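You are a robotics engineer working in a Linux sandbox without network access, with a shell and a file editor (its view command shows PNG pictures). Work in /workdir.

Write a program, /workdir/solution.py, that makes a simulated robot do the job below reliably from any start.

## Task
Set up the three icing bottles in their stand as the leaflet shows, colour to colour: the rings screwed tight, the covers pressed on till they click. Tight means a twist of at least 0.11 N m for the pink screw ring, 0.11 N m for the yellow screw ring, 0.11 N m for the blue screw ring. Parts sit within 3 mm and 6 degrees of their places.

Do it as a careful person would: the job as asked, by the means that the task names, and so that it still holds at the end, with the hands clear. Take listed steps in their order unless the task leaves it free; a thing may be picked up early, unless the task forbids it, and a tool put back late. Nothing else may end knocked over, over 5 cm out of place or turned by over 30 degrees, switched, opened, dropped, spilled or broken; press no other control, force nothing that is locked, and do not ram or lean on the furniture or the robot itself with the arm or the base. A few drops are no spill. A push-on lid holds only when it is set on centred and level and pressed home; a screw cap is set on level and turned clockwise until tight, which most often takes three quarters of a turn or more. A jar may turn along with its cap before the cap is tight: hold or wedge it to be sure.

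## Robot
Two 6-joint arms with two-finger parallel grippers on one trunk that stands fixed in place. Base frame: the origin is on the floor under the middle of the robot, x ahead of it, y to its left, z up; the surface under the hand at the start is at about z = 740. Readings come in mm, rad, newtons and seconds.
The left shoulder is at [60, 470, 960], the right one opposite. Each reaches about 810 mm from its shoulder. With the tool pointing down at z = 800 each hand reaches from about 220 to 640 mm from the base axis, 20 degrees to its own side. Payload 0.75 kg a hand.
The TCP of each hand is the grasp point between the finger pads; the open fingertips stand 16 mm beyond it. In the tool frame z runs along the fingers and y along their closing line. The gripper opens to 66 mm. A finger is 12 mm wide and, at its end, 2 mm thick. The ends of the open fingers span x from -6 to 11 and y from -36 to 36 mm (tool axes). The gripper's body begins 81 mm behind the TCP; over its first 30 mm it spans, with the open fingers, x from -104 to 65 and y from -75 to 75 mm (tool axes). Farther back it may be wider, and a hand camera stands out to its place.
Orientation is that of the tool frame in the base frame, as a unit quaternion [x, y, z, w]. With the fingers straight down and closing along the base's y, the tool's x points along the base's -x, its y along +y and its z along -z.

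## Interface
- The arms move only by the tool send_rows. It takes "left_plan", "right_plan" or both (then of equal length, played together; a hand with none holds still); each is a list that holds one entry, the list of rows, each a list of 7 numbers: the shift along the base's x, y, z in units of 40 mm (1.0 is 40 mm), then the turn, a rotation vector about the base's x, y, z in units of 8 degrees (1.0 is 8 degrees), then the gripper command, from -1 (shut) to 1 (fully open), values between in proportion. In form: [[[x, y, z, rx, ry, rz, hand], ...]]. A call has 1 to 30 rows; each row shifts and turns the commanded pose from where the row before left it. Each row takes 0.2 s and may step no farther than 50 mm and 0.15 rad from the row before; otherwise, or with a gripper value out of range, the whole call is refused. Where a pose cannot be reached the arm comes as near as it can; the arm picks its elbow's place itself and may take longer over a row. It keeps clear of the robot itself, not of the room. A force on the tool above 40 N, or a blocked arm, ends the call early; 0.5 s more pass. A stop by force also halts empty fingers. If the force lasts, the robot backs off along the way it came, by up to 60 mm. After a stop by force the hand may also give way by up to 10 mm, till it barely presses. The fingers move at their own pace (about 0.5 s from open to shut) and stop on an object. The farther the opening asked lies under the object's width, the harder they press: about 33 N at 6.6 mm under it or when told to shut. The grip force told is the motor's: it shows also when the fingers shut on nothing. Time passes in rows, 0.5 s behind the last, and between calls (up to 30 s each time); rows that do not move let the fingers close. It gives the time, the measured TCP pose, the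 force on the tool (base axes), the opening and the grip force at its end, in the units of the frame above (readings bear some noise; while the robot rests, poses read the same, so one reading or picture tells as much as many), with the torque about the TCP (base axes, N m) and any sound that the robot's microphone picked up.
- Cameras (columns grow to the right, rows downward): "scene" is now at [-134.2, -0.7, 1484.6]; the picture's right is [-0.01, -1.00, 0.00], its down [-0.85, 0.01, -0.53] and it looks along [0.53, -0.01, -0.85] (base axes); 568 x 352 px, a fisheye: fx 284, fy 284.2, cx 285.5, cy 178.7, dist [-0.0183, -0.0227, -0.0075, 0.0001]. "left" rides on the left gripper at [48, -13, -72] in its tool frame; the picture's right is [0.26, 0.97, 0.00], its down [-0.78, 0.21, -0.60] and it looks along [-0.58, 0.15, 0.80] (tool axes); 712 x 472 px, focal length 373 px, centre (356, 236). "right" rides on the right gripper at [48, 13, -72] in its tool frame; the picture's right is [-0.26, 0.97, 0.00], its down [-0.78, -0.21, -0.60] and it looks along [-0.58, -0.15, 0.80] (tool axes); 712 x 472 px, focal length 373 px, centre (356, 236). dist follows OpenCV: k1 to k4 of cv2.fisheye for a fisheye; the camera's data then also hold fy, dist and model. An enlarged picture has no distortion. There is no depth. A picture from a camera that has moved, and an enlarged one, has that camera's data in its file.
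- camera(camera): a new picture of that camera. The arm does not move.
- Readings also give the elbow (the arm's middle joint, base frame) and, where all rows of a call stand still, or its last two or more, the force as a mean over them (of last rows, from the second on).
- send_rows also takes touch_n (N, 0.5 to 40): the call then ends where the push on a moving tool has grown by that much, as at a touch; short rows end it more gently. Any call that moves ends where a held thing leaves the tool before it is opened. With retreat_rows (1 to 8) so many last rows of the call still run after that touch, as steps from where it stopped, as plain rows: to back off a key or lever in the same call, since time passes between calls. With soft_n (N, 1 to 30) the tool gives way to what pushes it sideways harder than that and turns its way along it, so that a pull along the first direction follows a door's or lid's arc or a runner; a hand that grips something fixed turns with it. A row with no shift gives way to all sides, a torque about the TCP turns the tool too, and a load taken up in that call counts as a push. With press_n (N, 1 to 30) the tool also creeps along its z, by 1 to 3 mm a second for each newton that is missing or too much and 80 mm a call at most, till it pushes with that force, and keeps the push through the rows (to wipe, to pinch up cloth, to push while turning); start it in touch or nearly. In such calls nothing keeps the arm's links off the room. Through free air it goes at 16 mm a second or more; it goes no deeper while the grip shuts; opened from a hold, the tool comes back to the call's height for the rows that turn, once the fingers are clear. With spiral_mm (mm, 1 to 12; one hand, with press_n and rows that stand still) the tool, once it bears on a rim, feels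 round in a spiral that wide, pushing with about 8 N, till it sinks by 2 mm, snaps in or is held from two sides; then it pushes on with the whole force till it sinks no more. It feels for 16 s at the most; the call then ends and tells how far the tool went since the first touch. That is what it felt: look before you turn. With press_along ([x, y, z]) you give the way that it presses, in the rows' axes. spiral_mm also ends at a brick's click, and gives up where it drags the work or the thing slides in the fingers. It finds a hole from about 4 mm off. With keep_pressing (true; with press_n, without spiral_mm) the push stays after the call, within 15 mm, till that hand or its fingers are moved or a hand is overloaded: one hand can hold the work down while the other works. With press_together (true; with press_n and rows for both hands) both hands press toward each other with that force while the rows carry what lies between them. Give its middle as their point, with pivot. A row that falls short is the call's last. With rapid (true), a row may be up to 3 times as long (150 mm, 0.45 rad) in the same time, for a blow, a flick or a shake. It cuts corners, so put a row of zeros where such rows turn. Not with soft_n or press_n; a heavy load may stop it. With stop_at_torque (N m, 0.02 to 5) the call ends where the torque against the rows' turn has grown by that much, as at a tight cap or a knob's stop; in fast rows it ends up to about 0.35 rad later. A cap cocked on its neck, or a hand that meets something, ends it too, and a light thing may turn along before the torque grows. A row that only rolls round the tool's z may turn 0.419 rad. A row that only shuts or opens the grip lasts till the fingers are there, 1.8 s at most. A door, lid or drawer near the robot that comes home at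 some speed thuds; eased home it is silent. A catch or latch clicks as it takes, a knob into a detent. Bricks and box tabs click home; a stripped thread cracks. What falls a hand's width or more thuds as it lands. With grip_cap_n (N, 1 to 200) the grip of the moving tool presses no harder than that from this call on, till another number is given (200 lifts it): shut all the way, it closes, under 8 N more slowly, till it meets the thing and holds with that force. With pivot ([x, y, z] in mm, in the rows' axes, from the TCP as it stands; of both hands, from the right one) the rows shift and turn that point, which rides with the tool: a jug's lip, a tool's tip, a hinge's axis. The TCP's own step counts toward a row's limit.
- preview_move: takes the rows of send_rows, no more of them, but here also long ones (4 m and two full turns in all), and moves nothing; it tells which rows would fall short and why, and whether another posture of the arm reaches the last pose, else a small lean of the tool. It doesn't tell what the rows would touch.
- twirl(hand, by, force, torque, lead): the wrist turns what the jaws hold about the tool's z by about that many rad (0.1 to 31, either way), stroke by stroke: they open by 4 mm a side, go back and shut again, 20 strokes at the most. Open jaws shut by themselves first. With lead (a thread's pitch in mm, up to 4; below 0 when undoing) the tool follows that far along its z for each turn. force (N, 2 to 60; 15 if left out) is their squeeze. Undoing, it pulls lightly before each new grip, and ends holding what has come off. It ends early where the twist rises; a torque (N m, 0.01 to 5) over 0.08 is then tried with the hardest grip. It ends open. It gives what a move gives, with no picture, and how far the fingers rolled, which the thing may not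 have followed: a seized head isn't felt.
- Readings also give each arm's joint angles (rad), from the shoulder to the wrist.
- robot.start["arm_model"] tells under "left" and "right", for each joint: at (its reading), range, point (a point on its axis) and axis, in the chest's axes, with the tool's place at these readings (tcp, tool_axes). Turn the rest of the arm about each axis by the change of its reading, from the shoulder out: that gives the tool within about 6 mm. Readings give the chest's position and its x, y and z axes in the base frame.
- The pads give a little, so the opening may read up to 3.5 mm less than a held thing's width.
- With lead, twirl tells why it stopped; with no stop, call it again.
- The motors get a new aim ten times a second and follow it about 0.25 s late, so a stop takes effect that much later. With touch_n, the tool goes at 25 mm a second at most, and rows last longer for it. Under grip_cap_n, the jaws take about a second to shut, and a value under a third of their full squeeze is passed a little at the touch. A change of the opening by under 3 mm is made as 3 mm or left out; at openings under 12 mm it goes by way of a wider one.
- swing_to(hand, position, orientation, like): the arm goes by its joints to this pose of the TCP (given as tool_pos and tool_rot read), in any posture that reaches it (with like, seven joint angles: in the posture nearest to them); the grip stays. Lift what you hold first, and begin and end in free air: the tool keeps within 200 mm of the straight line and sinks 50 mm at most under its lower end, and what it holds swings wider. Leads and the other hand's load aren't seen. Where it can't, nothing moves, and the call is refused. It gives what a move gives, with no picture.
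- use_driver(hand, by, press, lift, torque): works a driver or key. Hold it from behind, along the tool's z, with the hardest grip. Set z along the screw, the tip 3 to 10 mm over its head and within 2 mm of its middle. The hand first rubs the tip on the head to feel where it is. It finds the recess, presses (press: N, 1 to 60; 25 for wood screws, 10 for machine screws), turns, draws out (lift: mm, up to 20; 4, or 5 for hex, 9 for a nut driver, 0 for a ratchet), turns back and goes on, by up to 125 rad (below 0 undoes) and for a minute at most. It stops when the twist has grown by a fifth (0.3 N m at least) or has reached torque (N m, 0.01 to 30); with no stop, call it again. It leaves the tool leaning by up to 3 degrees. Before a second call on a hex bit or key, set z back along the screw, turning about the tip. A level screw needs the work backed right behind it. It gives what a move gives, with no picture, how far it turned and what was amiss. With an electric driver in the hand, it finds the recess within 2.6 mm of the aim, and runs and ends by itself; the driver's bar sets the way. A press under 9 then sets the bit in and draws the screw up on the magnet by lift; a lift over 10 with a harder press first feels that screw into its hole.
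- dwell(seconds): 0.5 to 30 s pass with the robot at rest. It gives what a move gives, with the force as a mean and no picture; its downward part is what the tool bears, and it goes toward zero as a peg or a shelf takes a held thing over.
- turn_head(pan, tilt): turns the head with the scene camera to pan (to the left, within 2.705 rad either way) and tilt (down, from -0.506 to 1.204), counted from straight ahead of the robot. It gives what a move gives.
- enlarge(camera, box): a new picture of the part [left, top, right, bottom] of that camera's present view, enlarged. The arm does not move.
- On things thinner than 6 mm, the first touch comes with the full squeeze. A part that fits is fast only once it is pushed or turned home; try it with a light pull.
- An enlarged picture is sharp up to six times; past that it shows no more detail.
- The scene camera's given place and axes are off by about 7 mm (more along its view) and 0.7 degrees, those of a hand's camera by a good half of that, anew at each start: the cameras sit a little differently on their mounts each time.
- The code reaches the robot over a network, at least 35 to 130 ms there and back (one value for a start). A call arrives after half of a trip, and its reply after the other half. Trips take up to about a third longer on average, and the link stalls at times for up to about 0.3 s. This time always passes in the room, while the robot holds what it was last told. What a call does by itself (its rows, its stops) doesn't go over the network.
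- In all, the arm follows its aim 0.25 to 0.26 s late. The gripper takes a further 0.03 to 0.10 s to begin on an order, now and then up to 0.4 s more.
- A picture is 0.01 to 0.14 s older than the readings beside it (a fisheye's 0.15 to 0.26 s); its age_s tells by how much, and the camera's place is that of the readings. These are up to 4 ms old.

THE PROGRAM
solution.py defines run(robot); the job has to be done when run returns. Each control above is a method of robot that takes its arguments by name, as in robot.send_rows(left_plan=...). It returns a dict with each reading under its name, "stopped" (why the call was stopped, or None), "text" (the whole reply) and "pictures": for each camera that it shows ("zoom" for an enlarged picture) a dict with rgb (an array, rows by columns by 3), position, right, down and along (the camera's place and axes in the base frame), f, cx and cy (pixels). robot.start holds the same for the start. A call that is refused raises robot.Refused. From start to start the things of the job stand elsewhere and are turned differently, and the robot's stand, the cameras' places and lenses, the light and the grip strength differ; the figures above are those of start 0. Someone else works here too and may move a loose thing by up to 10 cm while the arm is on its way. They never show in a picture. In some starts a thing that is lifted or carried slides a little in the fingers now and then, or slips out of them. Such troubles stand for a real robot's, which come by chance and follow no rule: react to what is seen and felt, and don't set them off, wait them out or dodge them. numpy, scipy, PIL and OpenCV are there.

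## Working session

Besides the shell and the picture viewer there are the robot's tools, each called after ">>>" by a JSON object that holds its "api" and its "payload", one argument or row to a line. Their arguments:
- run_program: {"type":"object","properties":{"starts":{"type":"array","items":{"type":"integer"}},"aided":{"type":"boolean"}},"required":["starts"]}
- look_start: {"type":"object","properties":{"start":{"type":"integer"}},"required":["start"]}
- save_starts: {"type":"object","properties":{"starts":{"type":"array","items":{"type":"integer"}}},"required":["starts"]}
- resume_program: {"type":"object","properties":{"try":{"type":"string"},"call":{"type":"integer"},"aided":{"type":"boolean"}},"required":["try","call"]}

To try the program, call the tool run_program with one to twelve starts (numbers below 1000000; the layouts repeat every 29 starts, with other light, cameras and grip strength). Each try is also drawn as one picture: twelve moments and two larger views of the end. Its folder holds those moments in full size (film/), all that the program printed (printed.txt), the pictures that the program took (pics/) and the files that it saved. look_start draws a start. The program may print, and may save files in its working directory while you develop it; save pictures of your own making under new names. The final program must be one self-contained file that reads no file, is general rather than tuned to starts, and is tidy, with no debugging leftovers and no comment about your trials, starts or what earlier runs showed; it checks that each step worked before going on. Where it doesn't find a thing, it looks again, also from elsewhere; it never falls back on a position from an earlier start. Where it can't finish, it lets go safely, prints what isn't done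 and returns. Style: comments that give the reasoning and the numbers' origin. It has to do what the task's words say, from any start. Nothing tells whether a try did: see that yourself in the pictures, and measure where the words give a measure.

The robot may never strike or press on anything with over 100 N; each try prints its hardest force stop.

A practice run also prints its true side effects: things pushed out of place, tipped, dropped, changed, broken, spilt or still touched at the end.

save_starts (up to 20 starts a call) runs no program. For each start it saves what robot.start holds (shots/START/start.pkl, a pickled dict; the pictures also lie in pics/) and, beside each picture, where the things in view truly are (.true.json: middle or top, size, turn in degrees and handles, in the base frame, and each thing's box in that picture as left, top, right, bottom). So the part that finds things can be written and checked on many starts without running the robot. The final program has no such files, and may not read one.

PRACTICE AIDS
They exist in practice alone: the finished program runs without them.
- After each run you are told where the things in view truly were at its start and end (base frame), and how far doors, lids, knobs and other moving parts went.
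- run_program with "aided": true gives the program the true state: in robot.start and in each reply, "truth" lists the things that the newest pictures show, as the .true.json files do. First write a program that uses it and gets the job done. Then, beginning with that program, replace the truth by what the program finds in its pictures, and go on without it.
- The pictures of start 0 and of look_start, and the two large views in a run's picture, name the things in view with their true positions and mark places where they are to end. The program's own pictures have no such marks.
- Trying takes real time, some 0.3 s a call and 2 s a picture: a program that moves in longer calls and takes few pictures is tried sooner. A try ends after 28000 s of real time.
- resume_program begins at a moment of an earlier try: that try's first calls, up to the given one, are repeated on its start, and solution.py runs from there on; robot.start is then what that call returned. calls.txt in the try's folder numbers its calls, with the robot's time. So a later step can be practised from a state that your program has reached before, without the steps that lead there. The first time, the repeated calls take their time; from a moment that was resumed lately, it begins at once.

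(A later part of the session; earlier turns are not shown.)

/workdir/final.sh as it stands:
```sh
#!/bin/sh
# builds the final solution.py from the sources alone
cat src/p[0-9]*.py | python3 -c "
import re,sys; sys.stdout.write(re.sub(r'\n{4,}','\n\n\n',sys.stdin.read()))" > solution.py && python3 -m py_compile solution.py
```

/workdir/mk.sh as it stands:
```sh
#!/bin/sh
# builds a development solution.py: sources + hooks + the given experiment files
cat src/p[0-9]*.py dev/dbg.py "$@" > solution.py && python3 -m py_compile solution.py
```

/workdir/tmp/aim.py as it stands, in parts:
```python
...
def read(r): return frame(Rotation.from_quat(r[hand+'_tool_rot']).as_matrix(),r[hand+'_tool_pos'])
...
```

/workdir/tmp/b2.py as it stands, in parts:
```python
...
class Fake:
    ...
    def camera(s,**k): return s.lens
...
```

View /workdir/tmp/m.png

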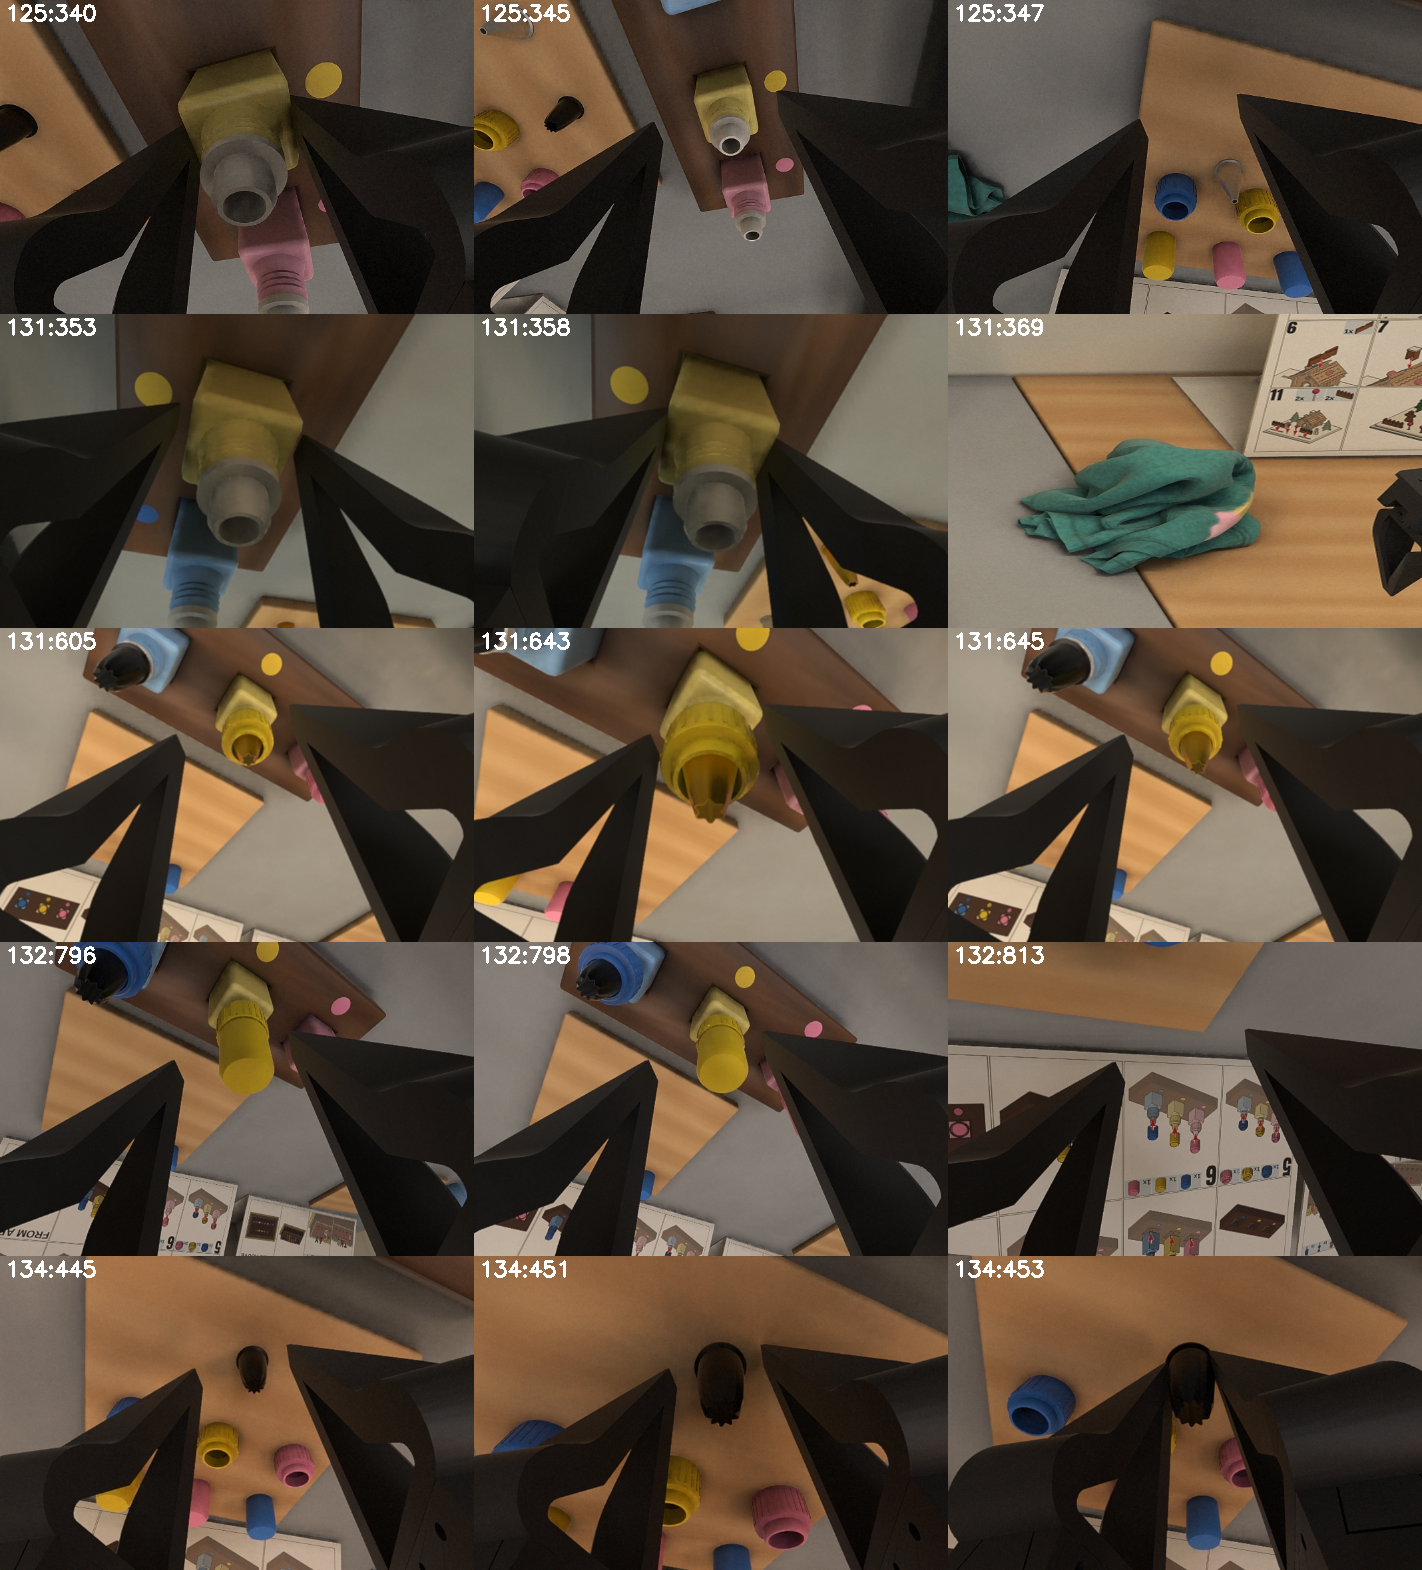

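```bash
cd /workdir && cat > tmp/pp.py <<'E'
# pictures of a clean run by call number:  pp.py RUN START:call,call ...
import glob,os,sys,cv2,numpy as np
run=sys.argv[1]
def pics(s):
    L=[l.split() for l in open(f'runs/{run}_start{s}/calls.txt')]
    cam=[int(l[0]) for l in L if l[3] in('camera','enlarge')]
    F=sorted((f for f in glob.glob(f'runs/{run}_start{s}/pics/*.png') if not os.path.basename(f).startswith('000_')),key=lambda f:int(os.path.basename(f).split('_')[0]))
    return dict(zip(cam,F))
rows=[]
for a in sys.argv[2:]:
    s,cs=a.split(':'); P=pics(s); r=[]
    for c in map(int,cs.split(',')):
        k=min(P,key=lambda k:abs(k-c)); im=cv2.resize(cv2.imread(P[k]),(400,265)); cv2.putText(im,f'{s}:{k}',(5,20),0,0.7,(255,255,255),2); r.append(im)
    rows.append(np.hstack(r))
cv2.imwrite('tmp/m.png',np.vstack(rows))
E
python3 tmp/pp.py 039 125:340,345,347 131:315,323,329 131:342,353,358 131:605,643,645 132:796,798,813 134:445,451,453
```

```text
(no output)
```

View /workdir/tmp/m.png

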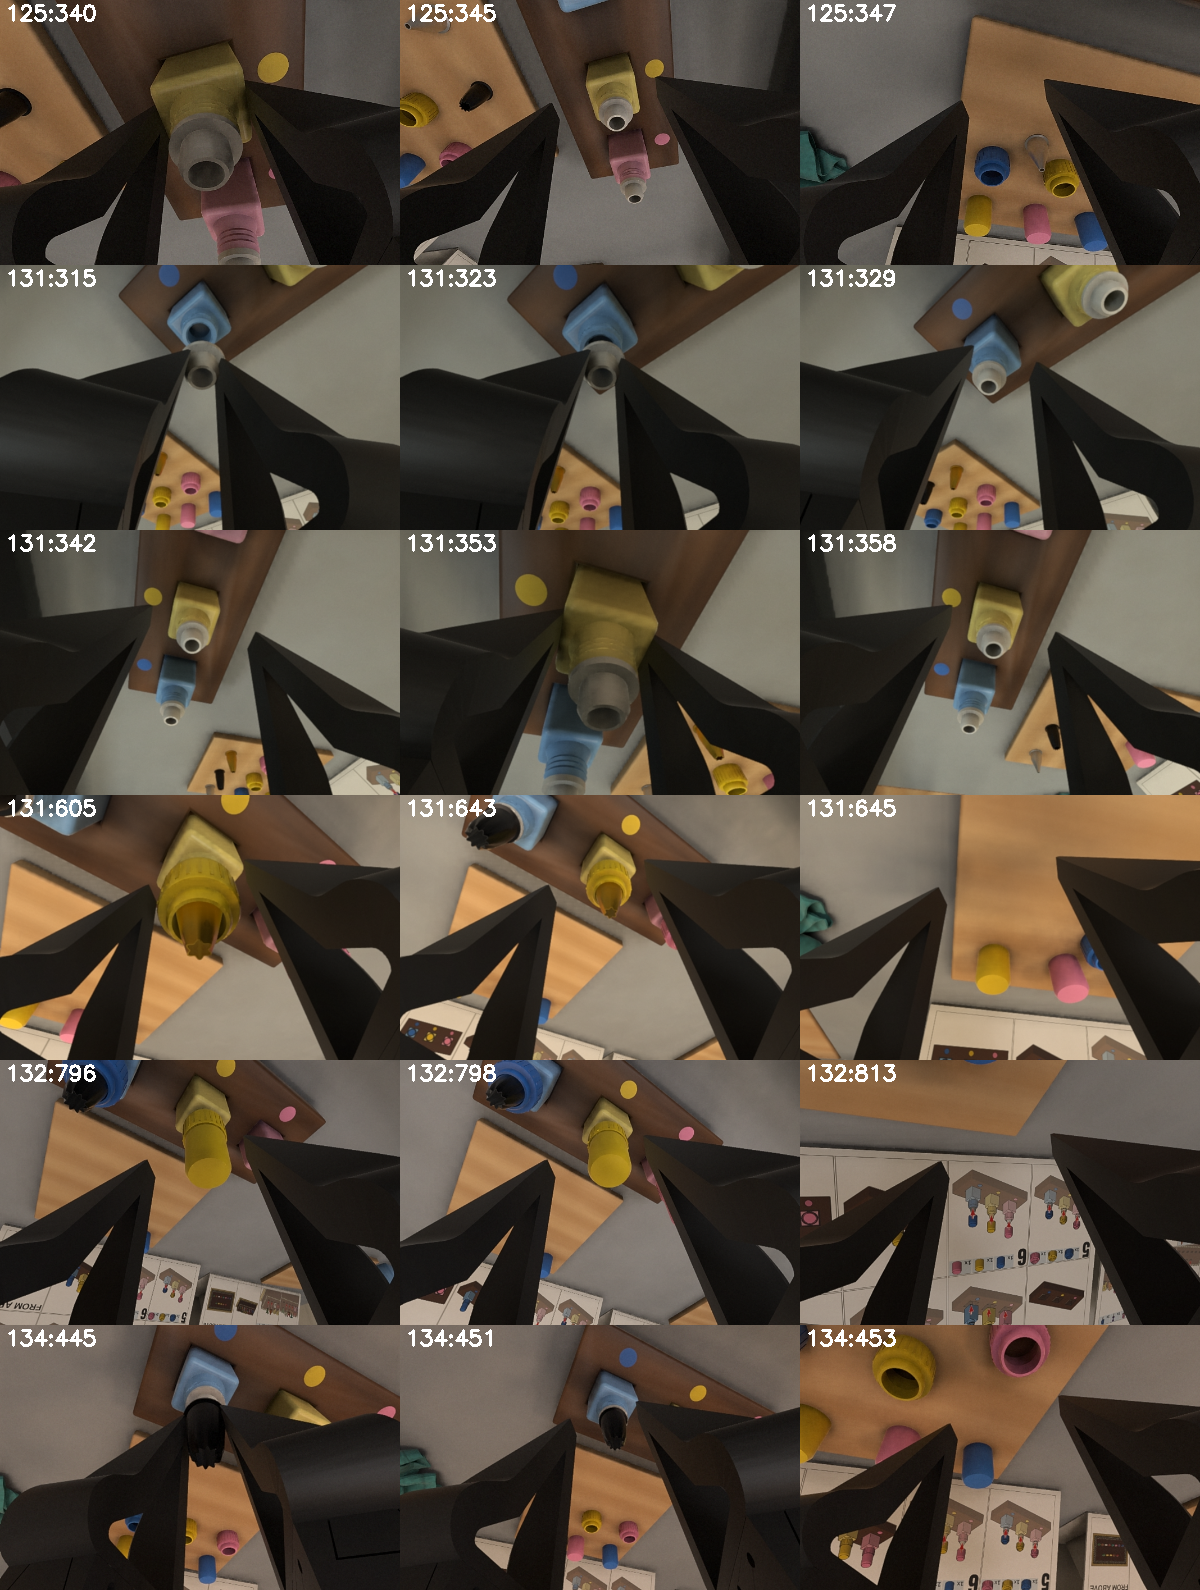

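```bash
cd /workdir && sed -n "240,312p" runs/039_start131/calls.txt | grep -v enl | awk '{printf "%s:%s(%s) ",$1,substr($4,1,4),$2}'; echo; python3 - <<'E'
L=[l.split() for l in open('/workdir/runs/039_start131/calls.txt')]
print([int(l[0]) for l in L if l[3]=='camera' and 230<int(l[0])<320])
E
```

```text
240:came(367.6) 241:send(371.1) 242:send(372.2) 243:send(373.4) 244:send(374.6) 245:send(375.7) 246:send(376.9) 247:came(376.9) 248:send(378.0) 249:send(380.3) 250:send(382.5) 251:came(382.5) 252:send(387.2) 253:came(387.3) 254:send(390.1) 255:send(391.2) 256:send(392.4) 257:send(393.6) 258:send(394.9) 259:send(396.0) 260:send(397.2) 261:came(397.2) 262:send(400.5) 263:send(401.7) 264:send(402.8) 265:send(404.0) 266:send(405.1) 267:send(406.2) 268:send(407.4) 269:send(408.6) 270:came(408.6) 271:send(412.4) 272:send(413.7) 273:send(414.6) 274:swin(415.4) 275:send(418.2) 276:came(418.2) 277:send(423.8) 278:came(423.9) 279:send(427.2) 280:send(428.4) 281:send(429.5) 282:send(430.7) 283:send(431.8) 284:send(433.0) 285:send(434.1) 286:send(435.3) 287:came(435.3) 288:send(436.3) 289:swin(437.1) 290:send(438.0) 291:send(444.4) 302:send(451.8) 303:came(451.8) 304:send(455.3) 305:send(456.4) 306:send(457.6) 307:send(458.9) 308:send(460.0) 309:came(460.1) 310:send(461.1) 311:send(463.4) 312:send(465.6) 
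[232, 238, 240, 247, 251, 253, 261, 270, 276, 278, 287, 303, 309, 313, 315]
```

```bash
cd /workdir && python3 - <<'E'
import glob,os,cv2,numpy as np
s=131
L=[l.split() for l in open(f'runs/039_start{s}/calls.txt')]
cam=[int(l[0]) for l in L if l[3] in('camera','enlarge')]
F=sorted((f for f in glob.glob(f'runs/039_start{s}/pics/*.png') if not os.path.basename(f).startswith('000_')),key=lambda f:int(os.path.basename(f).split('_')[0]))
P=dict(zip(cam,F))
ims=[cv2.imread(P[c]) for c in (278,287,303,309)]
cv2.imwrite('tmp/m.png',np.vstack([np.hstack(ims[:2]),np.hstack(ims[2:])]))
E
```

```text
(no output)
```

View /workdir/tmp/m.png

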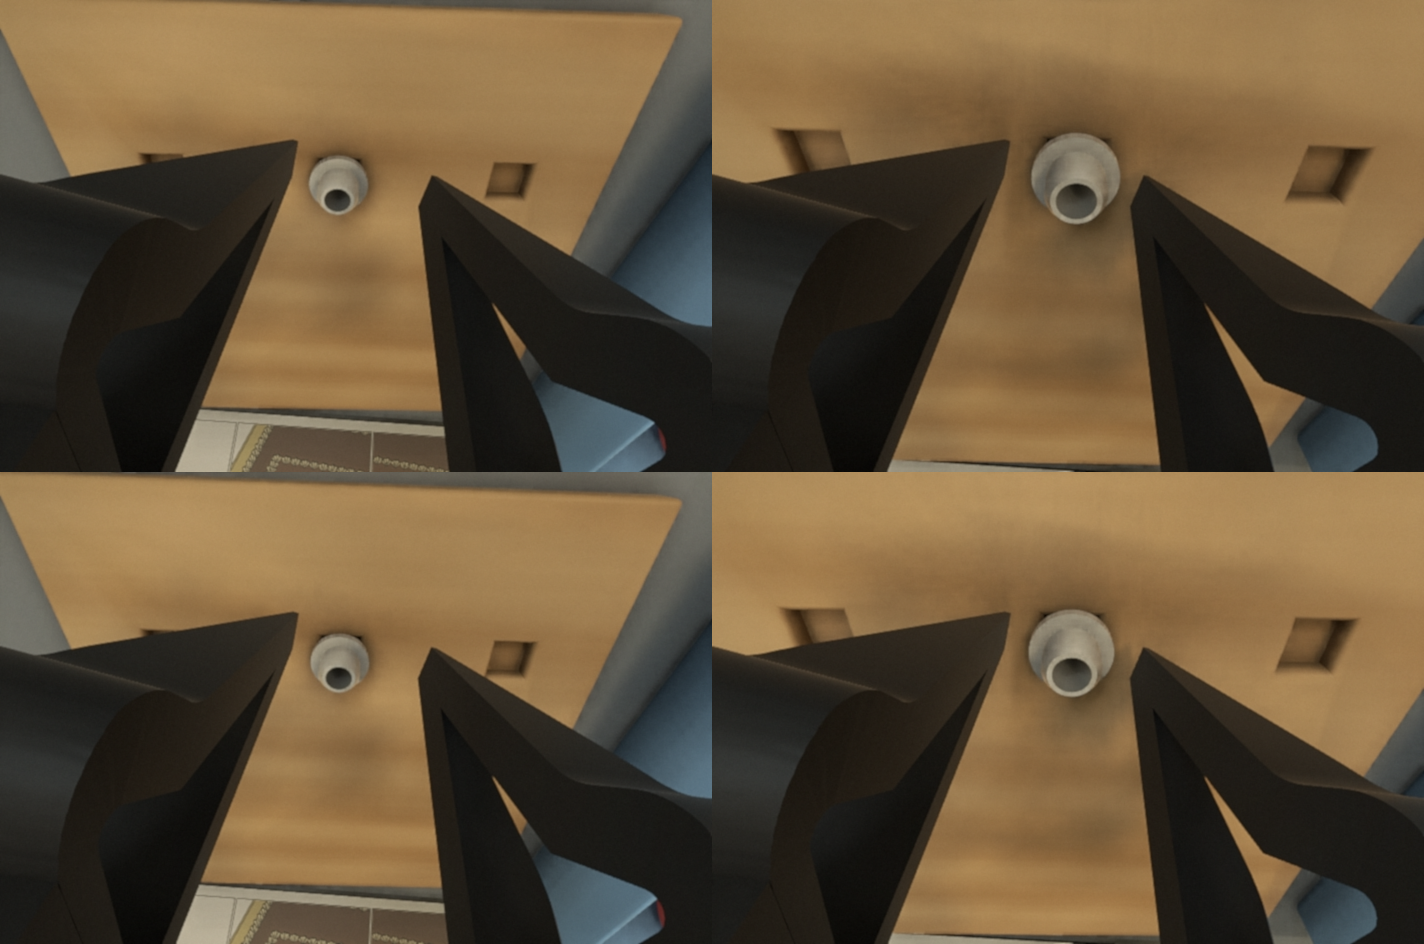

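```bash
cd /workdir && cat > solution.py <<'E'
def run(robot):
    s = robot.start
    print({k: v for k, v in s.items() if k in ('left_opening', 'left_grip_force', 'stopped', 'left_force', 'left_tool_pos', 'heard')})
    r = robot.dwell(seconds=1)
    print({k: v for k, v in r.items() if k in ('left_opening', 'left_grip_force', 'stopped', 'left_force', 'left_tool_pos', 'heard')})
    robot.camera(camera='left')
E
```

```text
(no output)
```

>>> {"api": "resume_program", "payload": {
  "try": "039_start131",
  "call": 288
}}

```text
start 131: the program ran to its end; ended at 438 s after 2 calls; force stops 0; side effects: ib coupler1 is still touched; picture: runs/040_start131/film.png
truly, at the start (base frame, mm): bottle stand middle [519.0, 93.0, 760.0], turned -109.0 degrees; pink icing bottle middle [646.0, 422.0, 795.0], turned -84.0 degrees; silver nozzle middle [473.0, -243.0, 771.0], turned -90.0 degrees; yellow icing bottle middle [654.0, 352.0, 795.0], turned -84.0 degrees; gold nozzle middle [473.0, -103.0, 771.0], turned -90.0 degrees; blue icing bottle middle [639.0, 492.0, 795.0], turned -84.0 degrees; black nozzle middle [473.0, -173.0, 771.0], turned -90.0 degrees; pink screw ring middle [548.0, -103.0, 767.0], turned 90.0 degrees; pink nozzle cover middle [623.0, -173.0, 772.0], turned 90.0 degrees; yellow screw ring middle [548.0, -173.0, 767.0], turned 90.0 degrees; yellow nozzle cover middle [623.0, -243.0, 772.0], turned 90.0 degrees; blue screw ring middle [548.0, -243.0, 767.0], turned 90.0 degrees; blue nozzle cover middle [623.0, -103.0, 772.0], turned 90.0 degrees; nozzle board middle [548.0, -173.0, 747.0], turned -90.0 degrees
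truly, at the end (base frame, mm): bottle stand middle [337.0, 166.0, 760.0], turned -90.0 degrees; pink icing bottle middle [337.0, 246.0, 795.0], turned -90.0 degrees; yellow icing bottle middle [337.0, 167.0, 795.0], turned -90.0 degrees; white coupler middle [532.0, 408.0, 760.0], turned -83.0 degrees; blue icing bottle middle [336.0, 87.0, 795.0], turned 180.0 degrees; pink screw ring middle [548.0, -103.0, 767.0], turned 90.0 degrees; pink nozzle cover middle [623.0, -173.0, 772.0], turned 90.0 degrees; yellow screw ring middle [548.0, -173.0, 767.0], turned 90.0 degrees; yellow nozzle cover middle [623.0, -243.0, 772.0], turned 90.0 degrees; blue screw ring middle [548.0, -243.0, 767.0], turned 90.0 degrees; blue nozzle cover middle [623.0, -103.0, 772.0], turned 90.0 degrees; bottle board middle [592.0, 416.0, 747.0], turned -84.0 degrees; blue washing tub middle [568.0, 642.0, 772.0], turned -90.0 degrees; red tea towel middle [567.0, 646.0, 763.0], its own corners [[450.0, 716.0, 775.0], [475.0, 564.0, 793.0], [669.0, 574.0, 779.0], [686.0, 711.0, 756.0]], 21% lying open; candle leaflet middle [837.0, 357.0, 873.0], turned -90.0 degrees; teal t-shirt middle [629.0, -505.0, 775.0], its own corners (two of the hem, then the upper outer ends) [[710.0, -509.0, 742.0], [634.0, -528.0, 741.0], [613.0, -406.0, 741.0], [690.0, -578.0, 743.0]], the middle of its top edge [537.0, -452.0, 742.0], 17% lying open
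{'stopped': None, 'left_tool_pos': [534.4, 409.1, 775.6], 'left_force': [-0.7, -0.3, 2.1], 'left_opening': 19.1, 'left_grip_force': 27.4}
{'stopped': None, 'left_tool_pos': [534.4, 409.1, 775.6], 'left_force': [-1.5, -0.2, 3.1], 'left_opening': 18.8, 'left_grip_force': 27.7}
```

```bash
cd /workdir && cp tmp/final_v1.py solution.py && cat dev/t2.py && cat dev/j1.py && cat dev/dbg.py | head -120
```

```text
# lets every part fall out of the fingers, and logs how it lands
def main(robot):
    job=Job(robot); job.prepare(); w=job.world; left,right=job.hands
    high=robot.start['left_tool_pos'][2]%2>1; rng=np.random.default_rng(int(robot.start['left_tool_pos'][0]*10)); out=[]
    for hand,things in ((left,w.couplers+list(w.bottles.values())),(right,[*w.nozzles.values(),*w.rings.values(),*w.covers.values()])):
        arm=hand.arm
        for t in things:
            try:
                w.seek(arm,t); hand.reach_round(t,lambda:hand.plan(t,t.place(),20),20); hand.shut_on(t); p=t.middle()
                h=rng.uniform(60,130) if high else rng.uniform(15,35)
                arm.slide(shifted(arm.tool(),UP*12),3); arm.slide(shifted(arm.tool(),UP*(h-12)),8); arm.grip(t.width()+3); arm.grip(t.width()+14)
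                arm.slide(shifted(arm.tool(),UP*(140-h)),10)
                r=robot.camera(camera='scene'); c=[q for q in r['truth'] if tname(t)[0] in q['name'] and 'tilt' in q]
                q=min(c,key=lambda q:np.linalg.norm(np.array(q['centre'])-p)) if c else None
                if q is None:
                    r=robot.camera(camera=arm.hand); c=[q for q in r['truth'] if tname(t)[0] in q['name'] and 'tilt' in q]; q=min(c,key=lambda q:np.linalg.norm(np.array(q['centre'])-p)) if c else None
                out.append('%s h%.0f: %s'%(t.name.split()[-1],h,'?' if q is None else 'tilt %s d%.0f z%.0f'%(q['tilt'],np.linalg.norm((np.array(q['centre'])-p)[:2]),q['centre'][2]-p[2])))
            except Trouble as e: out.append(t.name+' T'); hand.get_clear()
        job.park(arm)
    ckpt(job,'end'); w.head.view(w.AREA); print('; '.join(out))
_ti=Trouble.__init__
def ti(self,*a):
    _ti(self,*a); log('TROUBLE',a); print('T:',len(REC.calls),*a); truth('stand','board')
Trouble.__init__=ti
_sv=World.survey
def survey(self):
    r=_sv(self); miss=[t.name for t in self.things if not t.is_located()]; log('SURVEY',r,'missing',miss,[(p[:2,3].round(),round(np.degrees(yaw_of(p)))) for s,p in self.boards])
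    if miss: print('missing',len(REC.calls),miss)
    return r
World.survey=survey
_prep=Job.prepare
def prepare(self):
    r=_prep(self)
    if not r: print('prepared again',len(REC.calls))
    return r
Job.prepare=prepare
_next=Job.next_step
def next_step(self):
    log('STEP',self.steps[0][0]); ckpt(self,self.steps[0][0]); _next(self)
Job.next_step=next_step
_inspect=World.inspect
def inspect(self,arm,thing,rise):
    f=_inspect(self,arm,thing,rise); p=None if f is None else inverse(thing.place())@f.pose
    log('INSPECT',thing.name,None if f is None else f'sup {f.support:.2f} len {f.length:.0f} off {p[:3,3]} lean {np.degrees(lean_of(p)):.1f}'); truth(*tname(thing)); return f
World.inspect=inspect
def tname(t):
    a=t.name.split()
    return [{'bottle':a[0]+' icing','ring':a[0]+' screw','cover':a[0]+' nozzle cover','nozzle':t.name}.get(a[-1],a[-1])]
_lu=Handler.line_up
def line_up(self,thing,seat,*a):
    _lu(self,thing,seat,*a); log('LINED',thing.name,a,'miss',self.miss(thing,seat),'at',thing.place()[:3,3],'seat',seat.place()[:3,3],'tilt %.0f'%np.degrees(np.pi-lean_of(self.arm.tool())),'lean %.1f'%np.degrees(lean_of(thing.place()))); truth(*tname(thing),*tname(seat.base))
Handler.line_up=line_up
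_rb=Arm.roll_by
def roll_by(self,a,**k):
    q=self.roll(); r=_rb(self,a,**k); log(' roll %.2f got %.2f'%(a,self.roll()-q),r,'twist %.2f'%self.twist(),'at',self.tool()[:3,3].round(1),'lean %.1f'%np.degrees(np.pi-lean_of(self.tool())),self.reply.get('heard','')); return r
Arm.roll_by=roll_by
_lo=Arm.lean_on
def lean_on(self,d):
    r=_lo(self,d); log(' lean',self.tool()[:3,3].round(1),r[self.hand+'_force'],r.get('heard',''),r['stopped'] or ''); return r
Arm.lean_on=lean_on
_ss=Handler.slide_stand
def slide_stand(self,w):
    log('ROUTE',[p[:2,3] for p in w],self.crowding(w)); _ss(self,w); log('SLID',self.world.stand.pose[:3,3],np.degrees(yaw_of(self.world.stand.pose)),'goal',w[-1][:3,3]); truth('stand','icing')
Handler.slide_stand=slide_stand
import sys
def main(robot):
    run0(robot); print(len(REC.calls))


# ======================= development hooks
import pickle, time, traceback
np.set_printoptions(precision=2,suppress=True,linewidth=170)
class Rec:
    """records all calls, for offline replay"""
    def __init__(s,robot):
        s.r=robot; s.start=robot.start; s.Refused=robot.Refused; s.calls=[]; s.last=robot.start; s.truth={}
    def __getattr__(s,name):
        def f(**k):
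            r=getattr(s.r,name)(**k); c=dict(r)
            c['pictures']={n:{**{a:b for a,b in p.items() if a!='rgb'},'png':cv2.imencode('.png',p['rgb'],[cv2.IMWRITE_PNG_COMPRESSION,1])[1].tobytes()} for n,p in r.get('pictures',{}).items()}
            s.calls.append((name,k,c))
            if 'clock' in r: s.last=r
            for t in r.get('truth') or []: s.truth[t['name']]=t
            return r
        return f
    def save(s): pickle.dump((s.start,s.calls),open('calls.pkl','wb'))
LOG=open('log.txt','w'); REC=None; VIEWS=[]
def log(*a): print(f'[{len(REC.calls)} {REC.last["clock"]:.0f}s]',*a,file=LOG,flush=True)
def snap(w,view,extra=()):
    VIEWS.append(dict(call=len(REC.calls),eye=view.eye.copy(),free=cv2.imencode('.png',view.free)[1].tobytes(),grey=view.grey,held=[t.name for t in w.things if t.in_hand()],things=[(t.name,t.place().copy()) for t in w.things if t.is_located()]+list(extra)))
_sight=World.sight
def sight(self,camera,view,thing,*a,**k):
    p0=thing.place().copy(); f=_sight(self,camera,view,thing,*a,**k)
    log('   sight',thing.name,'HELD' if thing.in_hand() else '','NONE' if f is None else f'sup {f.support:.2f} len {f.length:.0f} miss {step_between(p0,f.pose)[:3]} {np.degrees(step_between(p0,f.pose)[3:])} -> {thing.pose[:3,3]}')
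    return f
World.sight=sight
_look=World.look
def look(self,arm,*a,**k):
    r=_look(self,arm,*a,**k); snap(self,r[0])
    log('look',arm.hand,arm.tool()[:3,3],'off',np.degrees(arm.offsets.value),'play',arm.play.value*1000,'mount',step_between(arm.given_mount,arm.mount.pose)[:3],np.degrees(step_between(arm.given_mount,arm.mount.pose)[3:]))
    return r
World.look=look
_follow=Arm.follow
DATA=[]
def follow(self,path,loaded=False):
    _follow(self,path,loaded); DATA.append(dict(hand=self.hand,q=self.joints,lead=self.lead(),known=self.aim_is_known,loaded=loaded,n=len(REC.calls),op=self.opening)); r=self.reply; e=step_between(self.chain.pose(path[-1]),self.tool())
    log(' move',self.hand[0],len(path),'at',self.tool()[:3,3].round(1),'err',e[:3].round(1),'dq',np.round((self.true_joints()-path[-1])*1000).astype(int),'sag',np.round(self.extra_sag*1000).astype(int),'' if self.aim_is_known else '?','op',self.opening,r.get('sound',''))
_home=Arm.home_in
def home_in(self,point,target):
    n=len(REC.calls); e0=apply(self.tool(),point)-target; _home(self,point,target); log(' home',e0.round(1),'->',(apply(self.tool(),point)-target).round(1),len(REC.calls)-n,'calls')
Arm.home_in=home_in
_feel=Arm.feel_down
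def feel_down(self,depth,force):
    p=self.tool()[:3,3]; r=_feel(self,depth,force); log(' feel',round(depth,1),force,r,'moved',(self.tool()[:3,3]-p).round(1),'F',self.reply[self.hand+'_force'],self.reply.get('sound','')); return r
Arm.feel_down=feel_down
Arm.follow=follow
run0=run
def run(robot):
    global REC
    REC=Rec(robot)
    try: main(REC)
    except Exception as e: log(traceback.format_exc()); print('EXC',repr(e))
    finally: REC.save(); pickle.dump(VIEWS,open('views.pkl','wb')); pickle.dump(DATA,open('data.pkl','wb'))
import io
class _P(pickle.Pickler):
    def persistent_id(s,o):
        if isinstance(o,Rec): return ('rec',)
        if isinstance(o,type) and globals().get(o.__name__) is o and o.__module__==World.__module__: return ('g',o.__name__)
        if isinstance(o,Shape) and not any(o is b[0] for b in getattr(s,'boards',())):
            for k,v in globals().items():
                if v is o and k.isupper(): return ('g',k)
            for k,v in NOZZLES.items():
                if v is o: return ('n',k)
class _U(pickle.Unpickler):
    def persistent_load(s,p): return REC if p[0]=='rec' else globals()[p[1]] if p[0]=='g' else NOZZLES[p[1]]
BASE=[0]
def ckpt(o,tag=''):
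    n=BASE[0]+len(REC.calls); _P(open(f'ck{n}.pkl','wb')).dump(o); log('CHECKPOINT',n,tag)
def restore(run,n):
    BASE[0]=n; return _U(open(f'/workdir/runs/{run}/ck{n}.pkl','rb')).load()
def truth(*names):
    for t in REC.calls[-1][2].get('truth') or []:
        if 'yaw' in t and any(n in t['name'] for n in names): log('   TRUTH',t['name'],t['centre'],'yaw',t['yaw'],'tilt',t['tilt'],t['foot_top_z'],{k:v for k,v in t.items() if k not in('name','centre','yaw','tilt','foot_top_z','size','box')} or '')
_grip=Arm.grip
def grip(self,o,**k):
    r=_grip(self,o,**k); log(' grip',o,'->',self.opening,r[self.hand+'_grip_force'],'F',r[self.hand+'_force'],'at',self.tool()[:3,3],r['stopped'] or '',r.get('sound','')); return r
Arm.grip=grip
def show(arm,tag=''):
    r=arm.reply; h=arm.hand; t=[l for l in r['text'].split('\n') if not l.startswith(('left','right','clock','chest','head','truth'))]
    log(tag,'at',arm.tool()[:3,3],'F',r[h+'_force'],'M',r[h+'_moment'],'op',arm.opening,r['stopped'] or '',t or '')
```

```bash
cd /workdir && cp dev/j1.py tmp/j1_nomain.py && python3 - <<'E'
s=open('/workdir/dev/j1.py').read()
open('/workdir/tmp/j1_nomain.py','w').write(s[:s.index('import sys\ndef main')])
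E
./mk.sh tmp/j1_nomain.py dev/t2.py && echo ok
```

```text
ok
```

>>> {"api": "run_program", "payload": {
  "starts": [1,2,3,4],
  "aided": true
}}

```text
start 1: the program ran to its end; ended at 484 s after 306 calls; force stops 0; side effects: none; picture: runs/041_start1/film.png
truly, at the start (base frame, mm): bottle stand middle [523.0, 115.0, 760.0], turned -92.0 degrees; pink icing bottle middle [630.0, 423.0, 795.0], turned -83.0 degrees; silver nozzle middle [473.0, -243.0, 771.0], turned -90.0 degrees; yellow icing bottle middle [639.0, 353.0, 795.0], turned -83.0 degrees; gold nozzle middle [473.0, -103.0, 771.0], turned -90.0 degrees; blue icing bottle middle [621.0, 492.0, 795.0], turned -83.0 degrees; black nozzle middle [473.0, -173.0, 771.0], turned -90.0 degrees; pink screw ring middle [548.0, -103.0, 767.0], turned 90.0 degrees; pink nozzle cover middle [623.0, -173.0, 772.0], turned 90.0 degrees; yellow screw ring middle [548.0, -173.0, 767.0], turned 90.0 degrees; yellow nozzle cover middle [623.0, -243.0, 772.0], turned 90.0 degrees; blue screw ring middle [548.0, -243.0, 767.0], turned 90.0 degrees; blue nozzle cover middle [623.0, -103.0, 772.0], turned 90.0 degrees; nozzle board middle [548.0, -173.0, 747.0], turned -90.0 degrees
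truly, at the end (base frame, mm): bottle stand middle [523.0, 115.0, 760.0], turned -92.0 degrees; pink icing bottle middle [629.0, 421.0, 795.0], turned -76.0 degrees; silver nozzle middle [473.0, -241.0, 771.0], turned -90.0 degrees; yellow icing bottle middle [640.0, 353.0, 795.0], turned -83.0 degrees; blue icing bottle middle [621.0, 491.0, 795.0], turned -83.0 degrees; pink screw ring middle [579.0, -202.0, 771.0], turned 35.0 degrees; pink nozzle cover middle [635.0, -173.0, 772.0], turned 88.0 degrees; yellow screw ring middle [551.0, -172.0, 767.0], turned 90.0 degrees; yellow nozzle cover middle [629.0, -241.0, 772.0], turned 90.0 degrees; blue screw ring middle [553.0, -237.0, 767.0], turned 90.0 degrees; blue nozzle cover middle [545.0, -121.0, 772.0], turned 98.0 degrees; bottle board middle [576.0, 416.0, 747.0], turned -83.0 degrees; red tea towel middle [567.0, 646.0, 763.0], its own corners [[450.0, 716.0, 775.0], [475.0, 564.0, 793.0], [669.0, 574.0, 779.0], [686.0, 711.0, 756.0]], 21% lying open; blue washing tub middle [568.0, 642.0, 772.0], turned -90.0 degrees; teal t-shirt middle [629.0, -505.0, 775.0], its own corners (two of the hem, then the upper outer ends) [[710.0, -510.0, 742.0], [634.0, -528.0, 741.0], [613.0, -407.0, 741.0], [690.0, -578.0, 743.0]], the middle of its top edge [537.0, -453.0, 742.0], 17% lying open
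T: 122 the left arm was stopped on its way
T: 294 the blue cover is not where it was
coupler h98: tilt 0 d7 z0; coupler h104: tilt 0 d8 z0; coupler h108: tilt 0 d8 z0; pink bottle T; bottle h96: tilt 0 d8 z0; bottle h64: tilt 0 d8 z-0; nozzle h99: tilt 0 d2 z-0; nozzle h117: tilt 0 d5 z0; nozzle h110: tilt 0 d4 z0; ring h83: tilt 90 d118 z3; ring h121: tilt 0 d9 z0; ring h102: tilt 0 d11 z0; cover h101: tilt 0 d10 z1; cover h115: tilt 0 d9 z1; blue cover T

start 2: the program ran to its end; ended at 503 s after 321 calls; force stops 0; side effects: none; picture: runs/041_start2/film.png
truly, at the start (base frame, mm): bottle stand middle [511.0, 111.0, 760.0], turned -95.0 degrees; pink icing bottle middle [640.0, 413.0, 795.0], turned -93.0 degrees; silver nozzle middle [473.0, -243.0, 771.0], turned -90.0 degrees; yellow icing bottle middle [637.0, 343.0, 795.0], turned -93.0 degrees; gold nozzle middle [473.0, -103.0, 771.0], turned -90.0 degrees; blue icing bottle middle [644.0, 483.0, 795.0], turned -93.0 degrees; black nozzle middle [473.0, -173.0, 771.0], turned -90.0 degrees; pink screw ring middle [548.0, -103.0, 767.0], turned 90.0 degrees; pink nozzle cover middle [623.0, -173.0, 772.0], turned 90.0 degrees; yellow screw ring middle [548.0, -173.0, 767.0], turned 90.0 degrees; yellow nozzle cover middle [623.0, -243.0, 772.0], turned 90.0 degrees; blue screw ring middle [548.0, -243.0, 767.0], turned 90.0 degrees; blue nozzle cover middle [623.0, -103.0, 772.0], turned 90.0 degrees; nozzle board middle [548.0, -173.0, 747.0], turned -90.0 degrees
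truly, at the end (base frame, mm): bottle stand middle [511.0, 111.0, 760.0], turned -95.0 degrees; pink icing bottle middle [642.0, 413.0, 795.0], turned -93.0 degrees; silver nozzle middle [473.0, -244.0, 771.0], turned -90.0 degrees; yellow icing bottle middle [638.0, 345.0, 795.0], turned -92.0 degrees; blue icing bottle middle [642.0, 482.0, 795.0], turned -93.0 degrees; pink screw ring middle [545.0, -101.0, 767.0], turned 76.0 degrees; pink nozzle cover middle [627.0, -169.0, 772.0], turned 90.0 degrees; yellow screw ring middle [550.0, -173.0, 767.0], turned 90.0 degrees; yellow nozzle cover middle [696.0, -221.0, 758.0], turned 54.0 degrees; blue screw ring middle [549.0, -243.0, 767.0], turned 90.0 degrees; blue nozzle cover middle [627.0, -102.0, 772.0], turned 90.0 degrees; teal t-shirt middle [629.0, -505.0, 775.0], its own corners (two of the hem, then the upper outer ends) [[710.0, -509.0, 742.0], [634.0, -528.0, 741.0], [613.0, -406.0, 741.0], [690.0, -578.0, 743.0]], the middle of its top edge [537.0, -452.0, 742.0], 17% lying open; red tea towel middle [567.0, 646.0, 763.0], its own corners [[450.0, 716.0, 775.0], [475.0, 564.0, 793.0], [669.0, 574.0, 779.0], [686.0, 711.0, 756.0]], 21% lying open; blue washing tub middle [568.0, 642.0, 772.0], turned -90.0 degrees; bottle board middle [586.0, 415.0, 747.0], turned -93.0 degrees
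coupler h20: tilt 0 d8 z0; coupler h16: tilt 0 d6 z0; coupler h22: tilt 0 d6 z0; bottle h30: tilt 0 d6 z-0; bottle h26: tilt 0 d7 z-0; bottle h31: tilt 0 d9 z0; nozzle h16: tilt 0 d2 z-0; nozzle h15: tilt 0 d6 z0; nozzle h18: tilt 0 d5 z0; ring h15: tilt 0 d8 z0; ring h25: tilt 0 d5 z0; ring h23: tilt 0 d5 z0; cover h23: tilt 0 d11 z0; cover h29: tilt 180 d81 z-14; cover h29: tilt 0 d10 z1

start 3: the program ran to its end; ended at 522 s after 316 calls; force stops 0; side effects: none; picture: runs/041_start3/film.png
truly, at the start (base frame, mm): bottle stand middle [520.0, 110.0, 760.0], turned -66.0 degrees; pink icing bottle middle [610.0, 408.0, 795.0], turned -97.0 degrees; silver nozzle middle [473.0, -243.0, 771.0], turned -90.0 degrees; yellow icing bottle middle [601.0, 339.0, 795.0], turned -97.0 degrees; gold nozzle middle [473.0, -103.0, 771.0], turned -90.0 degrees; blue icing bottle middle [619.0, 478.0, 795.0], turned -97.0 degrees; black nozzle middle [473.0, -173.0, 771.0], turned -90.0 degrees; pink screw ring middle [548.0, -103.0, 767.0], turned 90.0 degrees; pink nozzle cover middle [623.0, -173.0, 772.0], turned 90.0 degrees; yellow screw ring middle [548.0, -173.0, 767.0], turned 90.0 degrees; yellow nozzle cover middle [623.0, -243.0, 772.0], turned 90.0 degrees; blue screw ring middle [548.0, -243.0, 767.0], turned 90.0 degrees; blue nozzle cover middle [623.0, -103.0, 772.0], turned 90.0 degrees; nozzle board middle [548.0, -173.0, 747.0], turned -90.0 degrees
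truly, at the end (base frame, mm): bottle stand middle [520.0, 110.0, 760.0], turned -66.0 degrees; pink icing bottle middle [609.0, 408.0, 795.0], turned -98.0 degrees; silver nozzle middle [475.0, -243.0, 771.0], turned -90.0 degrees; yellow icing bottle middle [598.0, 340.0, 795.0], turned -97.0 degrees; blue icing bottle middle [619.0, 479.0, 795.0], turned -98.0 degrees; pink screw ring middle [550.0, -101.0, 767.0], turned 89.0 degrees; yellow screw ring middle [548.0, -172.0, 767.0], turned 90.0 degrees; yellow nozzle cover middle [623.0, -242.0, 772.0], turned 90.0 degrees; blue screw ring middle [548.0, -242.0, 767.0], turned 90.0 degrees; blue nozzle cover middle [625.0, -101.0, 772.0], turned 90.0 degrees; bottle board middle [555.0, 415.0, 747.0], turned -97.0 degrees; red tea towel middle [567.0, 646.0, 763.0], its own corners [[450.0, 716.0, 775.0], [475.0, 564.0, 793.0], [669.0, 574.0, 779.0], [686.0, 711.0, 756.0]], 21% lying open; teal t-shirt middle [629.0, -505.0, 775.0], its own corners (two of the hem, then the upper outer ends) [[710.0, -509.0, 742.0], [634.0, -528.0, 741.0], [613.0, -406.0, 741.0], [690.0, -578.0, 743.0]], the middle of its top edge [537.0, -452.0, 742.0], 17% lying open; blue washing tub middle [568.0, 642.0, 772.0], turned -90.0 degrees
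coupler h87: tilt 0 d6 z-0; coupler h118: tilt 0 d7 z-0; coupler h85: tilt 0 d8 z0; bottle h70: tilt 0 d8 z-0; bottle h87: tilt 0 d8 z-0; bottle h88: tilt 0 d10 z-0; nozzle h90: tilt 0 d14 z-0; nozzle h85: tilt 0 d14 z0; nozzle h126: tilt 0 d14 z0; ring h77: tilt 0 d14 z0; ring h98: tilt 0 d12 z0; ring h123: tilt 0 d13 z0; cover h100: tilt 90 d344 z-17; cover h104: tilt 0 d13 z1; cover h115: tilt 0 d13 z1

start 4: the program ran to its end; ended at 517 s after 321 calls; force stops 0; side effects: none; picture: runs/041_start4/film.png
truly, at the start (base frame, mm): bottle stand middle [537.0, 135.0, 760.0], turned -68.0 degrees; pink icing bottle middle [639.0, 416.0, 795.0], turned -88.0 degrees; silver nozzle middle [473.0, -243.0, 771.0], turned -90.0 degrees; yellow icing bottle middle [642.0, 346.0, 795.0], turned -88.0 degrees; gold nozzle middle [473.0, -103.0, 771.0], turned -90.0 degrees; blue icing bottle middle [636.0, 486.0, 795.0], turned -88.0 degrees; black nozzle middle [473.0, -173.0, 771.0], turned -90.0 degrees; pink screw ring middle [548.0, -103.0, 767.0], turned 90.0 degrees; pink nozzle cover middle [623.0, -173.0, 772.0], turned 90.0 degrees; yellow screw ring middle [548.0, -173.0, 767.0], turned 90.0 degrees; yellow nozzle cover middle [623.0, -243.0, 772.0], turned 90.0 degrees; blue screw ring middle [548.0, -243.0, 767.0], turned 90.0 degrees; blue nozzle cover middle [623.0, -103.0, 772.0], turned 90.0 degrees; nozzle board middle [548.0, -173.0, 747.0], turned -90.0 degrees; teal t-shirt middle [629.0, -505.0, 775.0], its own corners (two of the hem, then the upper outer ends) [[710.0, -510.0, 742.0], [634.0, -528.0, 741.0], [613.0, -407.0, 741.0], [690.0, -578.0, 743.0]], the middle of its top edge [537.0, -453.0, 742.0], 17%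 lying open
truly, at the end (base frame, mm): bottle stand middle [537.0, 135.0, 760.0], turned -68.0 degrees; pink icing bottle middle [638.0, 416.0, 795.0], turned -88.0 degrees; silver nozzle middle [469.0, -244.0, 771.0], turned -90.0 degrees; yellow icing bottle middle [642.0, 346.0, 795.0], turned -87.0 degrees; blue icing bottle middle [635.0, 489.0, 795.0], turned -88.0 degrees; pink screw ring middle [551.0, -99.0, 767.0], turned 90.0 degrees; pink nozzle cover middle [627.0, -170.0, 772.0], turned 90.0 degrees; yellow screw ring middle [548.0, -173.0, 767.0], turned 90.0 degrees; yellow nozzle cover middle [626.0, -243.0, 772.0], turned 90.0 degrees; blue screw ring middle [549.0, -247.0, 767.0], turned 90.0 degrees; blue nozzle cover middle [627.0, -101.0, 772.0], turned 90.0 degrees; red tea towel middle [567.0, 646.0, 763.0], its own corners [[450.0, 716.0, 775.0], [475.0, 564.0, 793.0], [669.0, 574.0, 779.0], [686.0, 711.0, 756.0]], 21% lying open; blue washing tub middle [568.0, 642.0, 772.0], turned -90.0 degrees; bottle board middle [584.0, 414.0, 747.0], turned -88.0 degrees; teal t-shirt middle [629.0, -505.0, 775.0], its own corners (two of the hem, then the upper outer ends) [[710.0, -510.0, 742.0], [634.0, -528.0, 741.0], [613.0, -407.0, 741.0], [690.0, -578.0, 743.0]], the middle of its top edge [537.0, -453.0, 742.0], 17% lying open
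coupler h18: tilt 0 d6 z-0; coupler h29: tilt 0 d5 z0; coupler h25: tilt 0 d5 z0; bottle h31: tilt 0 d6 z-0; bottle h17: tilt 0 d5 z-0; bottle h29: tilt 0 d7 z0; nozzle h20: tilt 0 d9 z-0; nozzle h22: tilt 0 d5 z0; nozzle h32: tilt 0 d4 z0; ring h32: tilt 0 d6 z0; ring h21: tilt 0 d5 z0; ring h29: tilt 0 d4 z0; cover h31: tilt 0 d5 z0; cover h18: tilt 0 d3 z1; cover h17: tilt 0 d6 z1
```

```bash
cd /workdir && ./final.sh && md5sum solution.py tmp/final_v1.py runs/039_start135/solution.py
```

```text
6c838a6d35d77a577c5aa75f23bfa5b7  solution.py
6c838a6d35d77a577c5aa75f23bfa5b7  tmp/final_v1.py
6c838a6d35d77a577c5aa75f23bfa5b7  runs/039_start135/solution.py
```

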